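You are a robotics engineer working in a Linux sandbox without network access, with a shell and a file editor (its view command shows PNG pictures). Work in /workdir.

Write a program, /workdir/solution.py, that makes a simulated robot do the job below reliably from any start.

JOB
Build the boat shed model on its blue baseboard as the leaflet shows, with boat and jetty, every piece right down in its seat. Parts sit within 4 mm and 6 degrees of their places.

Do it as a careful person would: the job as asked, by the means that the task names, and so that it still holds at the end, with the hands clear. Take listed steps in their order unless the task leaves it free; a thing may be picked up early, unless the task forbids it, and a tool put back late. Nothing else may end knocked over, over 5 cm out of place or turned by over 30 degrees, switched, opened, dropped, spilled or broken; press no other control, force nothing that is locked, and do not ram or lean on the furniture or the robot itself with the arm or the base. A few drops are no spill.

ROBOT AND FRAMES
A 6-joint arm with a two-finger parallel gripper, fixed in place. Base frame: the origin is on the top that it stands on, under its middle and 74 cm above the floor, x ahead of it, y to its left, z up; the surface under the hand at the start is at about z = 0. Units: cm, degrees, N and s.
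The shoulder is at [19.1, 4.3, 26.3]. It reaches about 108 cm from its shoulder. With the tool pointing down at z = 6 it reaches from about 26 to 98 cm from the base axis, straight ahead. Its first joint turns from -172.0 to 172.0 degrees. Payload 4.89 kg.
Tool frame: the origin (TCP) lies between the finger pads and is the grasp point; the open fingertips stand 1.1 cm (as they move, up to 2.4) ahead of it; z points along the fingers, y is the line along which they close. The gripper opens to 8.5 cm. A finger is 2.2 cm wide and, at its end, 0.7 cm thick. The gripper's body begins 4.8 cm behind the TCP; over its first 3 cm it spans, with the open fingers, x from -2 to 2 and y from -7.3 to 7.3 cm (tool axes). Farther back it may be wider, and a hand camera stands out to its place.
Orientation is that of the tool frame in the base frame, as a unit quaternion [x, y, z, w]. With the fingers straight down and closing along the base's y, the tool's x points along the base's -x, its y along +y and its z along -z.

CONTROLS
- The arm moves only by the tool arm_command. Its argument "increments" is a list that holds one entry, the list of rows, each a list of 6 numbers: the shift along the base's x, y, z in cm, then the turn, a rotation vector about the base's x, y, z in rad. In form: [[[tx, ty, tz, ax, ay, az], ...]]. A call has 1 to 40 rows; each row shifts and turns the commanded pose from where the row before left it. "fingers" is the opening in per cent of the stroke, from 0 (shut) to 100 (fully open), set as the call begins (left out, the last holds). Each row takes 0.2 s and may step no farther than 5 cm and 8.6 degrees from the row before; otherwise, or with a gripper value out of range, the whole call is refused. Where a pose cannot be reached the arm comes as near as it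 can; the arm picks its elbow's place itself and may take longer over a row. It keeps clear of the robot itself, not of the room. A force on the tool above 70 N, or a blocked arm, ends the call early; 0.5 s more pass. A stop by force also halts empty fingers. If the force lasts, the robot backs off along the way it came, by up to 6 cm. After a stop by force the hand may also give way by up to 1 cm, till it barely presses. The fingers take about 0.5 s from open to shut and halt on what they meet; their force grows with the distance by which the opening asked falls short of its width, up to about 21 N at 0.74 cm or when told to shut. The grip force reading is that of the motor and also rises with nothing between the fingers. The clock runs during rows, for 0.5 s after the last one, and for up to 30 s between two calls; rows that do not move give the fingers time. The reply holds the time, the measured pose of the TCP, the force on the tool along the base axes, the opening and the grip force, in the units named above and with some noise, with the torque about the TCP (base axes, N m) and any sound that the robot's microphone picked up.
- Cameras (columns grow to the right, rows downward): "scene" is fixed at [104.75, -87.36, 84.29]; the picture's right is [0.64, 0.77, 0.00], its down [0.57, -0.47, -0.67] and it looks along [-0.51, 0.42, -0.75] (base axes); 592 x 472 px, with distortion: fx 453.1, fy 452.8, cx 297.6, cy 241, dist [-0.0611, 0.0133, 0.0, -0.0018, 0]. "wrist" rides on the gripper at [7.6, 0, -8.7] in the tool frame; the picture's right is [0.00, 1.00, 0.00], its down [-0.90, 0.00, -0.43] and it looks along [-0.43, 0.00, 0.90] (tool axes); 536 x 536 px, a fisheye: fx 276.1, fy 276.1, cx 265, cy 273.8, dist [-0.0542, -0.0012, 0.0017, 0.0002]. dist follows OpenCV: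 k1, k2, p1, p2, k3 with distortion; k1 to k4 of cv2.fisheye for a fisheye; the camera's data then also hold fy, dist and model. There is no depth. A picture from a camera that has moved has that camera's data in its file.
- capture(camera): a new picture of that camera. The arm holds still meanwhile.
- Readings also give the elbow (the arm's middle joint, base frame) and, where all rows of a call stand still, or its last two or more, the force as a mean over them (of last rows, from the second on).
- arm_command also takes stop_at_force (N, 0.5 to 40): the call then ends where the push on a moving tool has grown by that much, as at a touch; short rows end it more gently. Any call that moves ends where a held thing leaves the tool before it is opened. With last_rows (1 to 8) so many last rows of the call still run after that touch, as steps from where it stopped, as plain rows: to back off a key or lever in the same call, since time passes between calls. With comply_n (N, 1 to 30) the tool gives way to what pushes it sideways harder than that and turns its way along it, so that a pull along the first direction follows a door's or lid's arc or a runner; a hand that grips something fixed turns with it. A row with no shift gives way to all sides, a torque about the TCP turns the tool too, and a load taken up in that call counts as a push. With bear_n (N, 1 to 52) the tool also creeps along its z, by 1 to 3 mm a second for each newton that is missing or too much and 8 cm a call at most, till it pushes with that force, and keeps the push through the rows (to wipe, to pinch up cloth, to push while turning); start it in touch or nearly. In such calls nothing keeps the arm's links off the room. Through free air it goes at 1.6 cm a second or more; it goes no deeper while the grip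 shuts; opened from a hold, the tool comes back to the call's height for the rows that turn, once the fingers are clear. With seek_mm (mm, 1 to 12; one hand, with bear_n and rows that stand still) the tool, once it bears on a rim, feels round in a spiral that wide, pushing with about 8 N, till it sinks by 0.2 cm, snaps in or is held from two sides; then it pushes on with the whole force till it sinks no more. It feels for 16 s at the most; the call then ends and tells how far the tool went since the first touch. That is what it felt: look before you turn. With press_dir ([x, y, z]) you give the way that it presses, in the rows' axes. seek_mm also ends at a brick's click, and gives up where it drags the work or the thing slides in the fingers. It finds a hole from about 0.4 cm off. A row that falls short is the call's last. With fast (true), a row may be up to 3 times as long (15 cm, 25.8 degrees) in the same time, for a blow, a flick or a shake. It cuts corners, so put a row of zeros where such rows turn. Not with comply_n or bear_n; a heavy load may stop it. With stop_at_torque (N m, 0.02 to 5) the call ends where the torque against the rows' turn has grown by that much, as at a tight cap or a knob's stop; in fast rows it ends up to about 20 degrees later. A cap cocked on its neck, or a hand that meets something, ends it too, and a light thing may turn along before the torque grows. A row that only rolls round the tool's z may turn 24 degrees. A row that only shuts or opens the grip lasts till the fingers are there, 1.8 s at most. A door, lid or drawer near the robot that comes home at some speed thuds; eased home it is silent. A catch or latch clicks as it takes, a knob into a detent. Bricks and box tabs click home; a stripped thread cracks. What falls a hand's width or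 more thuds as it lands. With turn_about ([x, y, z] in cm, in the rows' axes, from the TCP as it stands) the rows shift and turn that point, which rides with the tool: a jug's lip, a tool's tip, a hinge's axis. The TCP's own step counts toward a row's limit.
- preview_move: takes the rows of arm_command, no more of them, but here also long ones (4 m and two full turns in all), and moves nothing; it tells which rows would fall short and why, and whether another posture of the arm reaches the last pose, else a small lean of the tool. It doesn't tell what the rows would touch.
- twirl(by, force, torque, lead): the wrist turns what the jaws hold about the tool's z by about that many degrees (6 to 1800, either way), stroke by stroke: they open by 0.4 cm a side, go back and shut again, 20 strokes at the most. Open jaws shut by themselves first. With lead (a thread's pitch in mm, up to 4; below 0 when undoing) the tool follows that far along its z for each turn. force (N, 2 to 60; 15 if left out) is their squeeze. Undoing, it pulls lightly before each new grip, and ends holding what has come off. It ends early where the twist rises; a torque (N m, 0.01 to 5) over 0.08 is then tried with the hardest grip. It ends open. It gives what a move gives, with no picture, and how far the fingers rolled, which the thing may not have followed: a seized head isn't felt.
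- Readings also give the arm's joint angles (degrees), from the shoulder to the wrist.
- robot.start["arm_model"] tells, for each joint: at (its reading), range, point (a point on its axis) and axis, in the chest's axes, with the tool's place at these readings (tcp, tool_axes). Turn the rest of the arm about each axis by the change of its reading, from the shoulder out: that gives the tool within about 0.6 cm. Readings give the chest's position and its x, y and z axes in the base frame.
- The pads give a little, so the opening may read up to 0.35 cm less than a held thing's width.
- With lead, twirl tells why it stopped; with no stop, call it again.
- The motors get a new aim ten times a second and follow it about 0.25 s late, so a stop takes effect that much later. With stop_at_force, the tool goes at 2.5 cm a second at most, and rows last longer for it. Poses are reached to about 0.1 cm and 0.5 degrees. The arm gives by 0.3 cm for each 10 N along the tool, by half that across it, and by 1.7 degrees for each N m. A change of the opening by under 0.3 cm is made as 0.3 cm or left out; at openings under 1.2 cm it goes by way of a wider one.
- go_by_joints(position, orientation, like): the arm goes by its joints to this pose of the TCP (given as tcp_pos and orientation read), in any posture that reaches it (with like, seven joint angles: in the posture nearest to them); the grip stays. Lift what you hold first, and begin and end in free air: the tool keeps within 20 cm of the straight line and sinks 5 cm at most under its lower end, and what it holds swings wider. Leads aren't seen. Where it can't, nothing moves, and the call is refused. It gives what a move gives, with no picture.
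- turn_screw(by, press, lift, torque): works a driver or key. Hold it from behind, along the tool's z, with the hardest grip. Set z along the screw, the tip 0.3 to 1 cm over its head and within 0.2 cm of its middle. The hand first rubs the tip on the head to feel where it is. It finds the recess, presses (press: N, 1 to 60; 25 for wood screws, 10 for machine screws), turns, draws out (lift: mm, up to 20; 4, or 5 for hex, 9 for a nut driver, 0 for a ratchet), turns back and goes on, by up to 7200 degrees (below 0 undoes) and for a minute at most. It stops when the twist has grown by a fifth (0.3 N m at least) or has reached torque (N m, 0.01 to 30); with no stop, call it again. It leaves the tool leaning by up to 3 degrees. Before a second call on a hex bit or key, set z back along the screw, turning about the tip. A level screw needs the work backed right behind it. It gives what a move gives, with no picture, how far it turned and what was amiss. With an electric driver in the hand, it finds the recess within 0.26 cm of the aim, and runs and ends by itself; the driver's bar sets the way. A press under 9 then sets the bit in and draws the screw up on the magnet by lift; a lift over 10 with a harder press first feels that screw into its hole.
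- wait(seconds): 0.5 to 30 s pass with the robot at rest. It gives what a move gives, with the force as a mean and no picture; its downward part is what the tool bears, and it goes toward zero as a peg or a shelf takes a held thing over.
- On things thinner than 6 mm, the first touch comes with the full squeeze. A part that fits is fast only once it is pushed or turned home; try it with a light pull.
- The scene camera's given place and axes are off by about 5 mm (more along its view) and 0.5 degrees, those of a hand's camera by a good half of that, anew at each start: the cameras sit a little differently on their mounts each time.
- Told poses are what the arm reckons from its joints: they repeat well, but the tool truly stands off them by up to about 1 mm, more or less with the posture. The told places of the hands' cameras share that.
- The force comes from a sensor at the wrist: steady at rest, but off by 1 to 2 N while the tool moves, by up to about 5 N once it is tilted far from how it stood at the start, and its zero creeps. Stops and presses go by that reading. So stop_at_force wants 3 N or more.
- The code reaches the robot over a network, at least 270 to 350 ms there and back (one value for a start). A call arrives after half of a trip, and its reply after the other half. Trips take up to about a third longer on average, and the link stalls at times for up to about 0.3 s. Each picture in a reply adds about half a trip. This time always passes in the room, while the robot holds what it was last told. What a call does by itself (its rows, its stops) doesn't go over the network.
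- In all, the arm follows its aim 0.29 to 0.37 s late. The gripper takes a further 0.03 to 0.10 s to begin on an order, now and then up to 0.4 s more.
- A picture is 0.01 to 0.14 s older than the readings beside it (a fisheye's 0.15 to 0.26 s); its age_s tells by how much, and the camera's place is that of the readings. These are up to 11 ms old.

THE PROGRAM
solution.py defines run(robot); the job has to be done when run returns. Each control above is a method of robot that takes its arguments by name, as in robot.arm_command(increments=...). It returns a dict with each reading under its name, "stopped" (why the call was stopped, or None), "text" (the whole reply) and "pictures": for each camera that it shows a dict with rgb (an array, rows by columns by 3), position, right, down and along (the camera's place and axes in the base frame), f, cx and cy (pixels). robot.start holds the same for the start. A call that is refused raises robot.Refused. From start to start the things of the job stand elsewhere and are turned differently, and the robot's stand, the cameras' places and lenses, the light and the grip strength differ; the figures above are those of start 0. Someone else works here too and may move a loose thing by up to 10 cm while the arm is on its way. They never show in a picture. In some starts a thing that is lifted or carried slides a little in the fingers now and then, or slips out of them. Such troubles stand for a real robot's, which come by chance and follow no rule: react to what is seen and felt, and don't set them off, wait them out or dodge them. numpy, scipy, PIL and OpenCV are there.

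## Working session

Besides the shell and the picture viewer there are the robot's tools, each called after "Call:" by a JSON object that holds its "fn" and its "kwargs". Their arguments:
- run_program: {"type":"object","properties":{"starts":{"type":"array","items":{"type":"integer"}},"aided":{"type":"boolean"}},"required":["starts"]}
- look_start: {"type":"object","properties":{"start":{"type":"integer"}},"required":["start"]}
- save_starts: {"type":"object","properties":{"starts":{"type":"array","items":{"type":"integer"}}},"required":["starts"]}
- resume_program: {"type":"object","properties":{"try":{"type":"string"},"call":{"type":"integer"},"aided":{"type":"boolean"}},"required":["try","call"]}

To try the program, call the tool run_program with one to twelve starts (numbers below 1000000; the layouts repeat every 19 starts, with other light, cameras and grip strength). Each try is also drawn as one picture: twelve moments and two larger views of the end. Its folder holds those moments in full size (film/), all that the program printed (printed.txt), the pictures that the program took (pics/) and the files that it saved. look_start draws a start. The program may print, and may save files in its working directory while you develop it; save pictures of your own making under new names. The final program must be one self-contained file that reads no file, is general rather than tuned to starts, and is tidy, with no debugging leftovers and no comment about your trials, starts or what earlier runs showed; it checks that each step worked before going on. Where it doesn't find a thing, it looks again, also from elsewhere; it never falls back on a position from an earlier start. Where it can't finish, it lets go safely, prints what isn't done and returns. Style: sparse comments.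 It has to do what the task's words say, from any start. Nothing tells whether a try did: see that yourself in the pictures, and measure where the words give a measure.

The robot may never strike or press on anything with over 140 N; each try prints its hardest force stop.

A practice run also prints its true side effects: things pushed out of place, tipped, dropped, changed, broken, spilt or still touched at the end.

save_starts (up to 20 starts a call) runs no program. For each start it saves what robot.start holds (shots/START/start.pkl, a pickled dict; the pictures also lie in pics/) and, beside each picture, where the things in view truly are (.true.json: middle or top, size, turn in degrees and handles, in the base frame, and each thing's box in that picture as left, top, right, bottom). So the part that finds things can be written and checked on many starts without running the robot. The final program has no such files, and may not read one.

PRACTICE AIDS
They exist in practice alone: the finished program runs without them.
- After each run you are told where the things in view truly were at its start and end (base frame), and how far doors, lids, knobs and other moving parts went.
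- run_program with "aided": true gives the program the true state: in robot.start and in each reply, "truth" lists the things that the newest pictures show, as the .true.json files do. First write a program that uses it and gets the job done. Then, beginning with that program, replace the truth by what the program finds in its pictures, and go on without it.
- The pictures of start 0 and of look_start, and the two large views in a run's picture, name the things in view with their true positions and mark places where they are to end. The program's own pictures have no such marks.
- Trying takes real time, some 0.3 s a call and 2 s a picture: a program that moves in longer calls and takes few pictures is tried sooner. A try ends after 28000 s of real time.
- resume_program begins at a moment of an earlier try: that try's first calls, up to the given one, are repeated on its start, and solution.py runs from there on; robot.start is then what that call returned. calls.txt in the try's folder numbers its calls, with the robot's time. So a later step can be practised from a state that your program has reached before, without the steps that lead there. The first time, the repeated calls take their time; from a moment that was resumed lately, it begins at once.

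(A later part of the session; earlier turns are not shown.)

```bash
cd /workdir && cat src/d_arm.py
```

```text
# ---------------------------------------------------------------- the arm

def upright(pos, yaw):
    """Tool pose with the fingers straight down and the camera's side toward the given heading."""
    return frame(spin(EZ * np.radians(yaw)) @ np.diag([1.0, -1.0, -1.0]), pos)


def leaning(pos, toward, lean, yaw):
    """The same, with the fingertips swung toward a level direction."""
    return frame(spin(np.cross(toward, EZ) * np.radians(lean)) @ upright(pos, yaw)[:3, :3], pos)


def backed(tool, by):
    return tool @ at(z=-by)


def too_flat(tool):
    return tool[2, 2] > -0.52


class Arm:
    FOLDED = 162.0
    GIRTH = np.repeat([4.7, 5.2, 6.35, 6.35], 8)

    def __init__(self, robot):
        self.robot = robot
        self.mount = np.eye(4)
        model = robot.start["arm_model"]
        pts, side = np.array(model["point"]), np.array(model["axis"][1])
        flat = pts - np.outer(pts @ side, side)
        self.shoulder = pts[0] + robot.start["chest position"]
        self.upper, self.fore = np.linalg.norm(flat[3] - flat[1]), np.linalg.norm(flat[4] - flat[3])
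        self.sideways = (pts[5] - pts[0]) @ side
        self.wrist = abs((pts[6] - pts[5]) @ np.array(model["axis"][5]))
        self.length = (np.array(model["tcp"]) - pts[5]) @ np.array(model["axis"][6])
        self.read(robot.start)
        self.aim = self.pose

    def read(self, reply):
        self.pose = frame(Rotation.from_quat(reply["orientation"]).as_matrix(), reply["tcp_pos"])
        self.gap = reply["finger_gap"]
        self.force = np.array(reply["force"], float)
        self.last = reply  #D
        return reply["stopped"]

    def outward(self, pos):
        return unit((pos - self.shoulder) * (1, 1, 0))

    def _wrist(self, pose):
        """The first joint's angle, and the places of the last two wrist joints and the forearm's end."""
        top = pose[:3, 3] - self.length * pose[:3, 2] - self.shoulder
        first = np.arctan2(top[1], top[0]) - np.arcsin(min(1.0, self.sideways / np.hypot(*top[:2])))
        side = np.array([-np.sin(first), np.cos(first), 0])
        knee = top - self.wrist * unit(np.cross(pose[:3, 2], side))
        return first, top, knee, knee - self.sideways * side

    def posture(self, pose):
        """First joint, elbow bend and last joint for a tool pose; the bend is 0 when out of reach."""
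        first, top, knee, end = self._wrist(pose)
        a, b = self.upper, self.fore
        bend = np.arccos(np.clip((end @ end - a * a - b * b) / (2 * a * b), -1, 1))
        last = np.arctan2(np.cross(knee - top, pose[:3, 0]) @ pose[:3, 2], (knee - top) @ pose[:3, 0])
        return np.degrees([first, bend, last])

    def reaches(self, pose, bend=9.0):
        _, elbow, last = self.posture(pose)
        return bend < elbow < self.FOLDED and abs(last) < 172

    def drawn_in(self, pose, bend=9.0):
        out = self.outward(pose[:3, 3])
        for _ in range(300):
            elbow = self.posture(pose)[1]
            if bend < elbow < self.FOLDED:
                break
            pose = shifted(pose, out * (0.2 if elbow > 90 else -0.2))
        return pose

    def links(self, pose):
        """Points along the axes of the wrist's housings and the near end of the forearm; GIRTH holds their radii."""
        _, top, knee, end = self._wrist(pose)
        bones = ((top + 8 * pose[:3, 2], top), (top, knee - 2 * unit(top - knee)),
                 (knee, end - 2 * unit(knee - end)), (end, 0.75 * end))
        return self.shoulder + np.vstack([np.linspace(a, b, 8) for a, b in bones])

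    def _split(self, pose):
        """The tool's lean as a rotation vector, its heading unwrapped for the last joint, and that joint's angle."""
        axis = np.cross(-EZ, pose[:3, 2])
        lean = unit(axis) * np.arctan2(np.linalg.norm(axis), -pose[2, 2])
        first, _, last = self.posture(pose)
        rough = first + 180 - last
        return lean, rough + wrap(heading(spin(-lean) @ pose[:3, 0]) - rough), last

    def path(self, here, goal, step=3.6, turn=7.0):
        """Poses along a straight line, bent where the elbow or the last joint would pass its range."""
        (lean0, yaw0, last0), (lean1, yaw1, last1) = self._split(here), self._split(goal)
        angle = np.hypot(yaw1 - yaw0, np.degrees(np.linalg.norm(lean1 - lean0))) * 1.1
        n = int(max(1, np.ceil(apart(here, goal)[0] / step), np.ceil(angle / turn)))
        poses = []
        for s in np.arange(1, n + 1) / n:
            rot = spin(lean0 + s * (lean1 - lean0)) @ upright((0, 0, 0), yaw0 + s * (yaw1 - yaw0))[:3, :3]
            pose = self.drawn_in(frame(rot, here[:3, 3] + s * (goal[:3, 3] - here[:3, 3])), 7)
            rough = last0 + s * (last1 - last0)
            last = rough + wrap(self.posture(pose)[2] - rough)
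            poses.append(pose @ at(yaw=np.clip(last, -173.5, 173.5) - last))
        return poses

    def allows(self, poses):
        """Whether the arm can run through the poses without meeting the robot itself."""
        poses = [self.pose] + poses[::-(len(poses) // 40 + 1)][::-1]
        rows = [np.r_[b[:3, 3] - a[:3, 3], rotvec(b @ inv(a))].tolist() for a, b in zip(poses, poses[1:])]
        text = self.robot.preview_move(increments=[rows])["text"]
        if "every row is in reach" not in text: log('preview', text[:200])  #D
        return "every row is in reach" in text

    def follow(self, poses, rest=2, gap=None, **options):
        """Runs through the poses and keeps track of the commanded one, which the arm meets to about a millimetre."""
        if gap is not None:
            options["fingers"] = float(np.clip(gap / 8.5 * 100, 0, 100))
        poses = poses + (poses or [self.aim])[-1:] * rest
        while poses:
            start, rows = self.aim, []
            while poses and len(rows) < 40:
                row = np.r_[poses[0][:3, 3] - self.aim[:3, 3], rotvec(poses[0] @ inv(self.aim))]
                parts = int(max(np.linalg.norm(row[:3]) / 4.9, np.linalg.norm(row[3:]) / 0.147)) + 1
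                row = np.r_[(row[:3] / parts).round(2), (row[3:] / parts).round(3)]
                self.aim = frame(spin(row[3:]) @ self.aim[:3, :3], self.aim[:3, 3] + row[:3])
                rows.append(row.tolist())
                poses = poses[parts == 1:]
            stopped = self.read(self.robot.arm_command(increments=[rows], **options))
            if stopped:
                way = unit(self.aim[:3, 3] - start[:3, 3])
                self.aim = shifted(self.aim, way * (way @ (self.pose - self.aim)[:3, 3]))
            far, turn = apart(self.aim, self.pose)
            if (stopped or not poses) and (far > 0.4 or turn > 2):
                log('aim reset', far, turn)  #D
                self.aim = self.pose
                stopped = stopped or "fell short"
            if stopped:
                log('stopped', stopped, self.force)  #D
                return stopped

    def go(self, goal, step=3.6, **options):
        return self.follow(self.path(self.pose, goal, step), **options)

    def slide(self, shift, step, rest=1, **options):
        """A straight shift without any turn."""
        n = max(1, int(np.ceil(np.linalg.norm(shift) / step - 1e-6)))
        return self.follow([shifted(self.aim, shift * (k + 1) / n) for k in range(n)], rest, **options)

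    def trim(self, goal, keys, within):
        """Comes to the goal anew, from different sides, until points that ride with the tool are near enough."""
        want = apply(goal, keys)
        self.go(goal, 0.5)
        for k in range(8):
            have = apply(self.pose, keys)
            miss = (want - have) * (1, 1, 0)
            if np.linalg.norm(miss, axis=1).max() < within + 0.006 * k:
                break
            turn = wrap(heading(want[1] - want[0]) - heading(have[1] - have[0]))
            goal = shifted(about(want.mean(0), at(yaw=turn / 2)) @ goal, miss.mean(0) / 2)
            self.follow([shifted(goal, apply(at(yaw=137 * k), (0.12, 0, 0.2))), goal])

    def grip(self, gap):
        self.follow([], 3, gap)

    def look(self):
        pic = self.robot.capture(camera="wrist")["pictures"]["wrist"]
        return View(pic, self.mount, [(hand_shape(round(self.gap, 1)), self.pose)])

    def look_scene(self):
        return View(self.robot.capture(camera="scene")["pictures"]["scene"])


class Room:
    """How high things stand at each place, for keeping the hand and what it holds clear of them."""
    CELL = 0.2

    def __init__(self, arm, bodies):
        self.arm = arm
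        self.origin = arm.shoulder[:2] - 120
        self.map = np.zeros((1200, 1200), np.uint8)
        self.widened = {}
        self.things = cKDTree(np.vstack([-EZ] + [apply(pose, shape.skin) for shape, pose in bodies]))
        solids = [apply(pose, s) for shape, pose in bodies for s in shape.solids]
        for solid in sorted(solids, key=lambda s: s[:, 2].max()):
            outline = cv2.convexHull(np.rint((solid[:, :2] - self.origin) / self.CELL * 8).astype(np.int32))
            cv2.fillConvexPoly(self.map, outline, int(np.clip(solid[:, 2].max() * 10 + 0.5, 0, 255)), shift=3)

    def height(self, pts, margin=0.0):
        n = int(round(margin / self.CELL))
        if n not in self.widened:
            self.widened[n] = cv2.dilate(self.map, cv2.getStructuringElement(cv2.MORPH_ELLIPSE, (2 * n + 1,) * 2))
        cells = np.rint((pts[:, :2] - self.origin) / self.CELL).astype(int).clip(0, len(self.map) - 1)
        return self.widened[n][cells[:, 1], cells[:, 0]] / 10

    def clears(self, pts, margin, above=None):
        if (pts[:, 2] - self.height(pts, margin)).min() < (margin if above is None else above):
            return False
        on_stand = STAND.depth(pts) > -margin - 0.3
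        on_column = (np.linalg.norm(pts[:, :2] - self.arm.shoulder[:2], axis=1) < 12) & (pts[:, 2] > 7)
        return not (on_stand | on_column).any()

    def admits(self, tool, gap, margin, load=None, above=None):
        links = self.arm.links(tool)
        if (np.minimum(links[:, 2], self.things.query(links, distance_upper_bound=7)[0]) < self.arm.GIRTH).any():
            return False
        if load is not None and not self.clears(apply(tool, load), margin, above):
            return False
        return self.clears(apply(tool, hand_skin(round(gap, 1))), margin, above)

    def routes(self, goal, gap, load=None):
        """Lists of poses that lead up, across and down to the goal, the roomiest and most direct first."""
        arm, start = self.arm, self.arm.pose
        still = np.zeros(3)
        sidesteps = [(still, still)]
        for far, turn in itertools.product((6, 12), (0, 30, -30, 180)):
            leave, enter = (apply(at(z=1.5, yaw=turn), arm.outward(p[:3, 3]) * far) for p in (start, goal))
            sidesteps += [(leave, still), (still, enter), (leave, enter)]
        for margin, (leave, enter) in itertools.product((1.6, 0.6), sidesteps):
            here, there = shifted(start, leave), shifted(goal, enter)
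            lead, tail = arm.path(start, here, 2)[1:], arm.path(there, goal, 2)[1:]
            if not all(self.admits(p, gap, 0.4, load) for p in lead + tail[:-1]):
                continue
            for z in max(start[2, 3], goal[2, 3]) + np.arange(0, 30, 2.0):
                top, over = (arm.drawn_in(raised(p, z)) for p in (here, there))
                across = arm.path(top, over)
                if all(self.admits(p, gap, margin, load) for p in across[:-1]):
                    up, down = arm.path(here, top, 2.5), arm.path(over, there, 2.5)
                    if all(self.admits(p, gap, 0.0, load) for p in up + down):
                        yield lead + up + across + down + tail
                        break
                    if z > 30:
                        break


class Table:
    """The bare stretches of the table top, and some spots there for setting a part down."""
    CELL = 0.5

    def __init__(self, views, area, hub):
        grid = grid_over(area, self.CELL)
        self.origin = area[0]
        self.space = ndimage.distance_transform_edt(colour_maps(views, GREEN, grid, [0])[0] > 0.25) * self.CELL
        merit = np.minimum(self.space, 9) - 0.2 * np.abs(np.linalg.norm(grid - hub[:2], axis=2) - 65)
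        self.spots = []
        for _ in range(10):
            self.spots.append(grid.reshape(-1, 2)[merit.argmax()])
            merit[np.linalg.norm(grid - self.spots[-1], axis=2) < 6] = -np.inf

    def bare(self, pts):
        cells = (pts[:, 1::-1] - self.origin[::-1]) / self.CELL
        return ndimage.map_coordinates(self.space, cells.T, order=0).min() > 1.5
```

```bash
cd /workdir && cat src/e_kit.py
```

```text
# ---------------------------------------------------------------- kinds of parts, their grips and the leaflet's steps
# A colour is a range of each of the three channels of View.tint.

BLUE = (-0.08, 0.02), (0.16, 0.28), (0.0, 0.75)
PINE = (0.24, 0.33), (-0.26, -0.08), (-0.8, 0.6)
TAN = (0.32, 0.43), (-0.45, -0.14), (-1.2, 0.6)
RED = (0.6, 1.3), (-0.15, 0.12), (-2.3, -0.1)
WHITE = (0.12, 0.2), (0.0, 0.14), (0.1, 1.1)
TEAK = (0.37, 0.62), (-0.3, 0.0), (-1.2, 0.35)
WALNUT = (0.26, 0.48), (-0.25, 0.06), (-2.1, 0.1)
GREEN = (-0.04, 0.04), (-0.05, 0.06), (-0.6, 0.4)
GROUND = (-0.08, 0.06), (-0.06, 0.28), (-0.7, 0.75)
BOARD_MARKS = [(BLUE, np.array([(0, 0, 3)] + [(x, y, 3) for x in (-13.5, -7, 7, 13.5) for y in (-9.3, -5, 0, 5, 9.3)]))]


class Grip:
    """A tool pose in a part's frame. A firm grip is good for seating the part, any other only for carrying it."""

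    def __init__(self, tool, span, cost, firm=False):
        self.tool, self.cost, self.firm = tool, cost, firm
        self.axis, self.centre, self.width = span


def top_grip(centre, past, width, cost, flip, pitch=0.0, roll=0.0, skew=0.0, firm=True):
    tool = at(*centre) @ turned(EX, roll) @ turned(EY, pitch) @ upright((0, 0, 0), flip + skew)
    cost += abs(pitch) / 15 + abs(roll) / 3 + abs(skew) / 2
    grip = Grip(backed(tool, tip_ahead(width) - past), (EY, centre, width), cost, firm and not (roll or skew))
    grip.desc = (centre, flip, pitch, roll, skew)  #D
    return grip


def plain_grips(width, *places):
    return [top_grip((x, 0, z), 0, width, cost + (0.4 if x * (90 - flip) < 0 else 0), flip, pitch)
            for x, z, cost in places for flip in (0, 180) for pitch in (0, -12, 12)]


def boat_grips():
    for x, flip, pitch, roll, skew in itertools.product(
            (-0.9, -2.2, 0.3, -3.4), (0, 180), range(-40, 41, 5), (0, -6, 6, -12, 12), (0, -8, 8)):
        low = 0.5 + 1.1 * np.sin(np.radians(abs(pitch))) + 2.2 * np.sin(np.radians(abs(roll)))
        past = (1.7 - low) / np.cos(np.radians(pitch))
        yield top_grip((x, 0, 1.7), past, 3.8, abs(x + 0.9) / 3, flip, pitch, roll, skew, x > -3 and abs(pitch) <= 15)


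def jetty_grips():
    for x, flip, pitch, roll, skew in itertools.product(
            (0, -1.8, 1.8, -3.6, 3.6, -5.2, 5.2), (0, 180), range(-36, 37, 6), range(-25, 26, 5), (0, -8, 8)):
        past = 1.0 + 1.4 * np.sin(np.radians(abs(roll)))
        yield top_grip((x, 0, 3.4), past, 3.2, abs(x) / 3, flip, pitch, roll, skew, abs(x) < 2 and abs(pitch) <= 15)


def spread_out(pts, most):
    chosen = [pts[np.linalg.norm(pts[:, :2], axis=1).argmin()]]
    away = np.linalg.norm(pts - chosen[0], axis=1)
    while len(chosen) < most and away.max() > 0.8:
        chosen.append(pts[away.argmax()])
        away = np.minimum(away, np.linalg.norm(pts - chosen[-1], axis=1))
    return np.array(chosen)


class Kind:
    """A kind of part.

    levels: heights at which it is sought by colour; foot, rack: how it is stored.
    grips: ways to take it upright; spans: (axis, centre, width) of faces to take it by in any stance.
    ups: its axes that point upward in a stance, grouped by how many new grips it takes to right it from there.
    keys: points that guide it into its seat; entry: how deep it goes in; probes: shifts to try where it does not.
    """

    def __init__(self, name, shape, colour, levels, grips, spans, ups, keys, entry, foot=0.0, rack=None, period=180,
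                 probes=((0.14, 0), (0, 0.14))):
        self.name, self.shape, self.colour = name, shape, colour
        shape.colour = None if shape is BOAT else colour
        self.grips, self.spans = sorted(grips, key=lambda g: g.cost), spans
        self.keys, self.entry = np.array([(-keys, 0, 0), (keys, 0, 0)], float), entry
        self.foot, self.period, self.probes = foot, period, probes
        self.turns = [at(yaw=yaw) for yaw in range(0, 360, period)]
        self.rack = rack and Shape([box(-rack[0], rack[0], -rack[1], rack[1], -foot, rack[2] - foot)], creases=False)
        self.inside, self.core = self._filled(levels, 24), self._filled(np.arange(0.25, shape.hi[2], 0.25), 60)
        self.stances = [(rank, self._standing(up)) for rank, group in enumerate([[EZ]] + ups) for up in group]

    def _filled(self, levels, most):
        xy = grid_over((np.floor(self.shape.lo[:2]), self.shape.hi[:2]), 0.25).reshape(-1, 2)
        pts = np.c_[np.tile(xy, (len(levels), 1)), np.repeat(levels, len(xy))]
        return spread_out(pts[self.shape.depth(pts) > 0.19], most)

    def _standing(self, up):
        turn = swing(up, EZ)
        return shifted(turn, -np.r_[apply(turn, self.shape.middle)[:2], apply(turn, self.shape.corners)[:, 2].min()])

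    def rank(self, up):
        return max(self.stances, key=lambda stance: stance[1][2, :3] @ up)[0]

    def lookalikes(self):
        """Turns that leave the rough outline much as it is, without those that leave the part just as it is."""
        length, found = np.eye(3)[self.shape.size.argmax()], []
        for rot, roll in itertools.product(Rotation.create_group("O").as_matrix(), (0, 30, 60)):
            turn = about(self.core.mean(0), turned(length, roll) @ frame(rot))
            if ((self.shape.depth(apply(turn, self.core)) > -0.45).mean() > 0.75
                    and all(apart(turn @ same, other)[1] > 5 for same in self.turns for other in found)):
                found.append(turn)
        return found

    @functools.lru_cache(maxsize=8)
    def odd_grips(self, up):
        """Grips for the part with this direction upward; the cheapest let the hand set it down nearest to upright."""
        up, grips = unit(np.array(up)), []
        for span, pitch, flip in itertools.product(self.spans, (0, -15, 15, -30, 30, -45, 45), (0, 180)):
            axis, centre, width = span
            if abs(axis @ up) > 0.8:
                continue
            top = unit(up - axis * (axis @ up))
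            aim = frame(np.c_[np.cross(axis, top), axis, top]) @ turned(EY, pitch) @ upright((0, 0, 0), flip)
            rank, stance = next(((r, s) for r, s in self.stances if not too_flat(s @ aim)), (9, None))
            if rank > self.rank(up):
                continue
            corner = -1.1 * np.clip(3 * top @ aim[:3, 0], -1, 1)
            hand, tip = hand_skin(min(8.5, width + 0.7)), tip_ahead(width)
            pad = grid_over(((-1.05, tip - 3.5), (1.1, tip)), 0.1).reshape(-1, 2)
            for depth in (0.9, 0.65, 0.45, 0.3, 0.15, 0.05, -0.25, -0.5):
                tool = at(*(centre - top * depth)) @ aim @ at(-corner, 0, -tip)
                away = unit(stance[2, :3] - axis * (axis @ stance[2, :3]))
                tool = shifted(tool, away * max(0, 0.3 - apply(stance @ tool, hand_skin(width))[:, 2].min()))
                area = 0.01 * min((self.shape.depth(apply(tool, np.insert(pad, 1, y, 1))) > 0).sum()
                                  for y in (0.1 - width / 2, width / 2 - 0.1))
                if area > 0.1 and all(self.shape.depth(apply(backed(tool, d), hand)).max() < -0.1 for d in (0, 2)):
                    lever = np.linalg.norm(centre - self.core.mean(0))
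                    grips.append(Grip(tool, span, 20 + 8 * rank + 0.6 / area + lever / 8))
                    grips[-1].desc = (axis, centre, pitch, flip, depth, round(area, 2), rank)  #D
        return sorted(grips, key=lambda g: g.cost)


def spans(axis, width, xs, zs):
    return [(axis, np.array([x, 0, z]), width) for x in xs for z in zs]


def wall_kind(name, shape):
    corners = np.array([-1, 1]) * (shape.hi[0] - 0.45)
    return Kind(name, shape, RED, (2.6, 8.0), plain_grips(0.6, (0, 6.0, 0), (-1.5, 6.0, 1), (1.5, 6.0, 1)),
                spans(EY, 0.6, (-2.8, 0, 2.8), (7.4,)) + spans(EZ, 7.2, corners, (4.8,)), [[EX, -EX], [EY, -EY]],
                3, 1.2, 0.5, (6.5, 2.8, 1.5))


SOCKET_DEPTH = 2.0
BEAM_LEVEL = 9.5 - SOCKET_DEPTH
TRUSS_LEVEL = BEAM_LEVEL + 1.2
RIDGE = 2.5
BAR_UPS = [[EX, -EX], [EY, -EY, -EZ]]
BAR_PLACES = (-7.5, -5, -2.5, 2.5, 5, 7.5)

jetty = Kind("jetty", JETTY, TEAK, (3.5,), jetty_grips(),
             spans(EY, 3.2, (-3, 0, 3), (3.4,)) + spans(EZ, 0.8, (-2, 0, 2), (3.4,)), BAR_UPS, 5, 2.0)
rowing_boat = Kind("boat", BOAT, WHITE, (2.0,), boat_grips(),
                   spans(EY, 3.7, (-2.2, -1, 0), (1.2,)) + spans(EZ, 2.3, (-2.2, 0), (1.15,)),
                   [[EX], [EY, -EY, -EZ]], 2.5, 0.7, period=360)
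door_wall, window_wall = wall_kind("door wall", DOOR_WALL), wall_kind("window wall", WINDOW_WALL)
post = Kind("post", POST, PINE, (2.6, 4.6, 6.6, 9.1), plain_grips(1.4, (0, 7.2, 0), (0, 8.5, 1)),
            [span for axis in (EX, EY) for span in spans(axis, 1.4, (0,), (1.5, 3.2, 4.9, 6.6, 8.3))],
            [[EX, -EX, EY, -EY]], 0.7, SOCKET_DEPTH, 0.4, (2.8, 2.8, 1.8), period=90)
beam = Kind("beam", BEAM, TAN, (0.9,), plain_grips(1.8, *[(x, 0.25, abs(x) / 3) for x in (0, -2, 2, -4, 4)]),
            spans(EY, 1.8, BAR_PLACES, (0.6,)) + spans(EZ, 1.2, BAR_PLACES, (0.6,)), BAR_UPS, 10, 2.1)
roof_truss = Kind("truss", TRUSS, PINE, (0.9, 2.4, 3.9, 5.4),
                  plain_grips(1.4, (0, 3.4, 0), (0, 4.2, 0.3), (0, 4.9, 1.2), (-2.3, 3.6, 1.5), (2.3, 3.6, 1.5)),
                  spans(EY, 1.4, (-5.5, 0, 5.5), (0.9, 2.2)) + spans(EX, 7.9, (0,), (4.05, 4.2, 4.35)), [[EY, -EY]],
                  6, 0.9, 0.4, (9.8, 3.0, 0.8))
roof_purlin = Kind("purlin", PURLIN, WALNUT, (1.5,),
                   plain_grips(1.2, *[(x, 0.35, abs(x) / 3) for x in (-2.6, 2.6, -4, 4, -5.5, 5.5, -7, 7)]),
                   spans(EY, 1.2, BAR_PLACES, (0.95,)) + spans(EZ, 1.9, BAR_PLACES, (0.95,)), BAR_UPS, 10, 1.8,
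                   probes=((0, 0.08), (0.14, 0)))
BOAT_MARKS = [(TAN, np.array([(x, y, 1.9) for x in (-3.4, 0.5) for y in (-0.8, 0, 0.8)])),
              (GROUND, np.array([(x, y, 0) for x in (-5, 0, 5) for y in (-4.5, 4.5)]))]

# Seats in the baseboard's frame, in the leaflet's order.
STEPS = ([(jetty, at(6.2, -7.4, -2.0)), (rowing_boat, at(3.43, 2.5, 0)), (door_wall, at(-10, 2.5, -1.2, 90))]
         + [(window_wall, at(x, 8.5, -1.2)) for x in (-5, 5)]
         + [(post, at(x, y, -SOCKET_DEPTH)) for x, y in SOCKETS]
         + [(beam, at(0, y, BEAM_LEVEL)) for y in (8.5, -3.5)]
         + [(roof_truss, at(x, RIDGE, TRUSS_LEVEL, 90)) for x in (-10, 0, 10)]
         + [(roof_purlin, at(0, RIDGE + y, TRUSS_LEVEL + z)) for y, z in ((4.6, 2.6), (-4.6, 2.6), (0, 5.4))])
KINDS = [roof_truss, beam, roof_purlin, door_wall, window_wall, post, jetty, rowing_boat]
```

```bash
cd /workdir && sed -n 1,360p src/f_job.py
```

```text
# ---------------------------------------------------------------- the job

class Failed(Exception):
    pass


class NotFound(Exception):
    pass


Plan = collections.namedtuple("Plan", "cost turn grip gap direct")

# Rounds of viewpoints: distance from the first joint, angle from the baseboard's bearing, turn of the hand.
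STATIONS = (((34, 22, 90), (36, -6, -50), (58, 18, 80), (78, 14, 60), (96, 14, 140), (96, -4, -140), (78, -6, -70)),
            ((88, 4, -110), (70, 4, 0), (46, 6, 130), (40, 28, 20), (58, 24, -60), (96, -12, 140), (96, 20, -140)),
            ((50, -25, -90), (75, -22, -120), (100, -18, 150), (100, 25, -150), (70, 30, 120)))
# The tries at a seat, in steps of a kind's two probes.
TRIES = np.array([(0, 0), (0, 0), (1, 0), (-1, 0), (0, 1), (0, -1), (2, 0), (-2, 0), (1, 1), (-1, -1), (1, -1), (-1, 1)])


class Part:
    def __init__(self, kind, pose):
        self.kind, self.pose = kind, pose
        self.step, self.seat = None, None

    @property
    def middle(self):
        return apply(self.pose, self.kind.shape.middle)

    @property
    def footing(self):
        """A level frame at its middle, x along its longest level extent."""
        axes = self.pose[:2, :3] * self.kind.shape.size
        return at(*self.middle, heading(axes[:, np.linalg.norm(axes, axis=0).argmax()]))


def level(pose, z):
    return at(*pose[:2, 3], z, yaw_of(pose))


class Builder:
    def __init__(self, robot):
        self.arm = Arm(robot)
        self.home = self.arm.pose
        self.board, self.table = None, None
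        self.parts, self.racks, self.missing = [], [], []
        self.held, self.hold, self.gripped, self.width, self.direct = None, None, None, 0.0, False
        self.board_in_doubt, self.model_in_doubt = False, False
        self.setbacks, self.rng = 0, np.random.default_rng(0)

    # -------- what is where

    def bodies(self, without=None):
        for part in self.seated():
            part.pose = self.board @ part.seat
        if self.held:
            self.held.pose = self.arm.pose @ self.hold
        return [(p.kind.shape, p.pose) for p in self.parts if p is not without]

    def fixtures(self):
        return self.racks + ([] if self.board is None else [(BOARD, self.board)])

    def surroundings(self, part=None):
        return self.bodies(part) + self.fixtures() + [(STAND, np.eye(4))]

    def room(self, without=None):
        return Room(self.arm, self.bodies(without or self.held) + self.fixtures())

    def seated(self):
        return [p for p in self.parts if p.seat is not None]

    def loose(self, kind):
        return [p for p in self.parts if p.kind is kind and p.seat is None]

    def wanted(self, kind):
        return sum(k is kind for k, _ in STEPS) - sum(p.kind is kind for p in self.parts)

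    def steps_left(self):
        return [k for k in range(len(STEPS)) if not any(p.step == k for p in self.seated())]

    def built_height(self):
        return 3 + max([0.7] + [p.seat[2, 3] + p.kind.shape.hi[2] for p in self.seated()])

    def lose(self, part, why):
        self.bodies()
        self.parts.remove(part)
        self.missing.append(part)
        if part is self.held:
            self.held = None
        raise Failed(f"the {part.kind.name} {why}")

    # -------- getting about

    def check_grip(self):
        if self.held and self.arm.gap < self.width / 2:
            self.model_in_doubt = True
            self.lose(self.held, "slipped out of the fingers")

    def checked(self, stopped):
        self.check_grip()
        if stopped:
            raise Failed("the hand was held up on its way")

    def travel(self, *goals, gap=None):
        """Goes to the first of the goals to which there is a clear way, and tells its number."""
        arm, room = self.arm, self.room()
        load = apply(self.hold, self.held.kind.shape.skin) if self.held else None
        for k, goal in enumerate(goals):
            for poses in itertools.islice(room.routes(goal, max(arm.gap, gap or 0), load), 5):
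                if arm.allows(poses):
                    self.checked(arm.follow(poses, gap=gap))
                    return k
        raise Failed("there is no clear way for the hand")

    def vantage(self, pos, height, turn):
        """A pose over a place with the camera's side turned away from the robot's by turn; it leans to reach far."""
        out = self.arm.outward(pos)
        for lean in range(0, 31, 5):
            pose = leaning((pos[0], pos[1], height), out, lean, heading(out) + 180 + turn)
            if self.arm.posture(pose)[1] > 20:
                break
        return self.arm.drawn_in(pose, 20)

    def look_from(self, pos, height, turn):
        inward = unit((self.home[:3, 3] - pos) * (1, 1, 0))
        self.travel(*[self.vantage(pos + inward * far, height + far / 3, turn) for far in (0, 6, 12, 18)],
                    gap=None if self.held else 8.5)
        return self.arm.look()

    def look_around(self, pos, height):
        """Views of a place from four sides."""
        out = self.arm.outward(pos)
        return [self.look_from(pos - apply(at(yaw=turn), out) * 7, height, turn) for turn in (135, 45, -45, -135)]

    def rise(self):
        """Straight up, till the hand and what it holds are above the model."""
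        arm = self.arm
        lowest = arm.pose[2, 3] - 2.5
        if self.held:
            lowest = apply(arm.pose @ self.hold, self.held.kind.shape.corners)[:, 2].min()
        if lowest < self.built_height() + 1.5:
            arm.go(shifted(arm.pose, EZ * (self.built_height() + 2 - lowest)), 1.0)

    # -------- finding the baseboard

    def board_in(self, view, area):
        """The baseboard's pose, with whatever is built on it, as one view shows it."""
        fits = []
        for _, x, y, yaw in spot([view], BOARD_MARKS, area, 1, step=0.5):
            for turn, dx, dy in itertools.product((0, 180), (0, -2, 2), (0, -2, 2)):
                guess = at(x, y, 3, yaw + turn) @ at(dx, dy)
                others = [(p.kind.shape, p.pose if p.seat is None else guess @ p.seat) for p in self.parts]
                if self.board is None or abs(wrap(yaw_of(guess) - yaw_of(self.board))) < 90:
                    fits.append(Fit([view], BOARD, guess, (2, 2, 0.5, 0.6, 0.6, 4), others, (1.6, 1.6, 0.3, 0, 0, 5)))
        best = max(fits, key=lambda f: f.score, default=None)
        if best: log('  board_in', best.pose, best.score, best.count)  #D
        if best and best.score > 0.7 and best.count > 200:
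            return level(best.pose, 3)

    def find_board(self):
        arm = self.arm
        first = heading(arm.outward(arm.pose[:3, 3]))
        for turn in (0, 35, 70, -35):
            seen = spot([arm.look_scene()], BOARD_MARKS, around(arm.shoulder, 105), 1, step=0.5)
            places = [np.array([x, y, 0]) for merit, x, y, _ in seen if merit > 0.45]
            for place in places + [arm.shoulder + apply(at(yaw=first + turn), (55, 0, 0))]:
                board = self.board_in(self.look_from(place, 36, 0), around(arm.pose[:3, 3], 40))
                if board is not None:
                    return board
        raise Failed("the baseboard was not found")

    def regain_board(self):
        for turn in (0, 90, -90, 150):
            view = self.look_from(self.board[:3, 3], 34, turn)
            board = self.board if self.check_board(view) else self.board_in(view, around(self.board[:3, 3], 16))
            if board is not None:
                self.board, self.board_in_doubt = board, False
                return
        raise Failed("the baseboard was not found again")

    def check_board(self, view):
        fit = Fit([view], BOARD, level(self.board, 3), (1, 1, 0.1, 0.15, 0.15, 2), self.bodies(), (0.8, 0.8, 0, 0, 0, 2))
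        log('  board', inv(self.board) @ fit.pose, fit.score, fit.count, fit.support[[0, 1, 5]])  #D
        if fit.score > 0.55 and fit.support[:2].min() > 0.38:
            self.board = fit.pose
            return True

    def calibrate(self):
        arm = self.arm
        for _ in range(4):
            self.board, views = self.find_board(), []
            for turn, pitch in ((-125, 0), (-45, 22), (40, -12), (125, 10)):
                self.travel(self.vantage(self.board[:3, 3], 18, turn) @ turned(EY, pitch))
                views.append(arm.look())
            fits = [Fit([v], BOARD, self.board, (1, 1, 0.5, 0.6, 0.6, 2), span=(0.8, 0.8, 0.5, 0, 0, 1.5))
                    for v in views]
            log('calib fits', np.array([f.score for f in fits]))  #D
            if min(f.score for f in fits) > 0.6:
                self.board, rms = calibrate(views, BOARD, self.board, arm.mount)
                log('calib', self.board, rms, offset(np.eye(4), arm.mount))  #D
                if rms < 0.35:
                    return
                arm.mount[:] = np.eye(4)
        raise Failed("the hand's camera could not be aligned on the baseboard")

    # -------- finding parts

    def credit(self, views, kind, fit, others):
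        """How far the edges and the colour bear out a fit; above 1 it is trusted."""
        seen, right = np.sum([v.share(kind.colour, apply(fit.pose, kind.inside), others) for v in views], 0)
        tint = right / max(seen, 3)
        credit = min(fit.score / 0.6, fit.support[:2].min() / 0.42, tint / 0.45, fit.count / 40)
        if credit > 0.75: log('  cand', kind.name, fit.pose, fit.score, fit.count, fit.support[:2], tint, credit)  #D
        return credit

    def taken(self, kind, pose):
        pts = apply(pose, kind.inside)
        return any((shape.depth(apply(inv(where), pts)) > -0.15).mean() > 0.25
                   for shape, where in self.bodies() + [(BOARD, self.board)])

    def rest_of(self, views):
        return [view.without(self.bodies()) for view in views]

    def upright_fits(self, views, kind, area):
        """Fits at the places where the colour suggests a part that stands as it was stored."""
        marks = [(kind.colour, kind.inside + EZ * kind.foot)] + (BOAT_MARKS if kind is rowing_boat else [])
        turns, play = ((0, 30, 60), 15) if kind is post else ((0,), 5)
        others, fits = self.surroundings(), []
        for _, x, y, yaw in spot(self.rest_of(views), marks, area, self.wanted(kind) + 4, max(180, kind.period)):
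            poses = [at(x, y, kind.foot, yaw + turn) for turn in turns]
            fits += [Fit(views, kind.shape, pose, (1, 1, 0.08, 0.2, 0.2, 10), others, (0.8, 0.8, 0, 0, 0, play))
                     for pose in poses if not self.taken(kind, pose)]
        return fits

    def slanted_fits(self, views, kind, area):
        """Fits for a part that may lie in any way on the table or on other things."""
        shape, others, room = kind.shape, self.surroundings(), self.room()
        levers = np.linalg.norm(np.cross((shape.corners - shape.middle)[:, None], np.eye(3)), axis=2).max(0)
        span = np.r_[0.6, 0.6, 0.6, np.minimum(18, np.degrees(0.7 / levers))]

        def fitted(pose, span):
            return Fit(views, shape, pose, span * 2, others, span, pose @ at(*shape.middle))

        def rests(pose, within):
            pts = apply(pose, shape.skin)
            return pts[:, 2].min() > -within and (pts[:, 2] - room.height(pts, 0.4)).min() < within

        poses = tumble(self.rest_of(views), kind.colour, kind.core, [stance[:3, :3] for _, stance in kind.stances],
                       area, self.built_height() + 10, max(0.3, (area[1] - area[0]).max() / 250))
        poses = [pose @ turn for pose in itertools.islice((p for p in poses if rests(p, 2.2)), 5) for turn in kind.lookalikes]
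        fits = sorted((fitted(p, span) for p in poses if not self.taken(kind, p)), key=lambda f: -f.evidence)
        fits = [fitted(f.pose, span / 2) for f in fits[:6]]
        for fit in fits:
            if kind is beam and fit.pose[2, 2] < 0:
                fit.pose = fit.pose @ about(shape.middle, turned(EX, 180))
        return [f for f in fits if rests(f.pose, 1.6) and apply(f.pose, shape.corners)[:, 2].min() > -0.4]

    def adopt(self, views, kind, fits):
        """Adds the parts that the best fits show, as far as any of the kind are wanted. Tells whether it added any."""
        known = len(self.parts)
        for fit in sorted(fits, key=lambda f: -f.evidence):
            if (self.wanted(kind) and fit.count > 150 and not self.taken(kind, fit.pose)
                    and self.credit(views, kind, fit, self.surroundings()) > 1):
                self.parts.append(Part(kind, fit.pose))
                if kind.rack and tilt_of(fit.pose) < 2 and abs(fit.pose[2, 3] - kind.foot) < 0.2:
                    self.racks.append((kind.rack, fit.pose))
                log('found', kind.name, fit.pose, fit.score)  #D
        return len(self.parts) > known

    def gather(self, views, area, fallen):
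        """Adds the wanted parts that the views show. Tells whether all parts are known now."""
        for kind in KINDS:
            while self.wanted(kind):
                fits = self.upright_fits(views, kind, area) + (self.slanted_fits(views, kind, area) if fallen else [])
                if not self.adopt(views, kind, fits):
                    break
        return not any(map(self.wanted, KINDS))

    def survey(self, fallen):
        """Looks over the table till every part is known."""
        arm, area = self.arm, around(self.board[:3, 3], 62)
        bearing = heading(arm.outward(self.board[:3, 3]))
        for stations in STATIONS:
            views = [self.look_from(arm.shoulder + apply(at(yaw=bearing + aside), (radius, 0, 0)), 28, turn)
                     for radius, aside, turn in stations]
            self.table = self.table or Table(views, area, arm.shoulder)
            if self.gather(views, area, fallen):
                return

    def forget_moved(self, views, place):
        """Forgets the loose parts near a place that the views no longer show."""
        for part in [p for p in self.parts if p.seat is None and np.linalg.norm((p.middle - place)[:2]) < 15]:
            others = self.surroundings(part)
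            fit = Fit(views, part.kind.shape, part.pose, (0.2, 0.2, 0.05, 0.3, 0.3, 2), others, pivot=part.footing)
            if fit.count > 150 and self.credit(views, part.kind, fit, others) < 0.7:
                log('forgot', part.kind.name, part.pose, fit.score)  #D
                self.parts.remove(part)

    def regain(self, part):
        """Looks for a part round the place where it was last, then everywhere."""
        for height in (24, 30):
            views = self.look_around(part.middle, height)
            self.forget_moved(views, part.middle)
            if self.gather(views, around(part.middle, 22), fallen=True):
                break
        else:
            self.survey(fallen=True)
        self.missing.clear()

    def refit(self, part, view):
        kind, others = part.kind, self.surroundings(part)
        lean = 0.15 if tilt_of(part.pose) < 1.5 else 0.5
        fit = Fit([view], kind.shape, part.pose, (1, 1, 0.05, lean, lean, 6), others, (1, 1, 0, 0, 0, 5), part.footing)
        log('refit', kind.name, inv(part.pose) @ fit.pose, fit.score, fit.count, fit.support)  #D
        if self.credit([view], kind, fit, others) < 0.88:
            self.lose(part, "is not where it was")
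        part.pose = fit.pose

    # -------- picking

    def opening(self, room, tool, width):
        """The widest opening with which the hand can come down to this grip, or None."""
        way = tool, backed(tool, 2), backed(tool, 4)
        if not too_flat(tool) and room.admits(tool, width, 0.2) and all(map(self.arm.reaches, way)):
            gaps = (min(8.5, width + extra) for extra in (2.2, 1.3, 0.7))
            return next((gap for gap in gaps if all(room.admits(p, gap, 0.2) for p in way)), None)

    def targets(self, room, kind, hold, width, seat):
        """The seat's equivalent turns that the hand can serve, each with how far above the seat it has to let go."""
        for turn in kind.turns:
            tool = self.board @ seat @ turn @ inv(hold)
            if self.arm.reaches(tool, 20):
                for short in np.arange(0, 1.05 if kind is post else 0.05, 0.1):
                    if room.admits(shifted(tool, EZ * short), width + 0.6, 0.2, above=0.1):
                        yield seat @ turn, short
                        break

    def ranked(self, part, seat, grips, turns):
        """The grips that the hand can reach, best first. After setbacks the order is shuffled somewhat."""
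        room, found = self.room(part), []
        for grip in grips + [None]:
            found.sort(key=lambda plan: plan.cost)
            while found and (grip is None or found[0].cost < grip.cost):
                yield found.pop(0)
            for turn in turns if grip else ():
                tool = part.pose @ turn @ grip.tool
                gap = self.opening(room, tool, grip.width)
                if gap:
                    direct = grip.firm and any(self.targets(room, part.kind, inv(grip.tool), grip.width, seat))
                    cost = grip.cost + abs(self.arm.posture(tool)[2]) / 900 + 0.3 * (gap < grip.width + 1)
                    cost += 3 * (not direct) + self.rng.uniform(0, 0.4) * max(0, self.setbacks - 1)
                    found.append(Plan(cost, turn, grip, gap, direct))

    def plans(self, part, seat):
        kind = part.kind
        yield from self.ranked(part, seat, kind.grips, kind.turns[:max(1, len(kind.turns) // 2)])
        yield from self.ranked(part, seat, kind.odd_grips(tuple(part.pose[2, :3].round(2))), kind.turns[:1])
```

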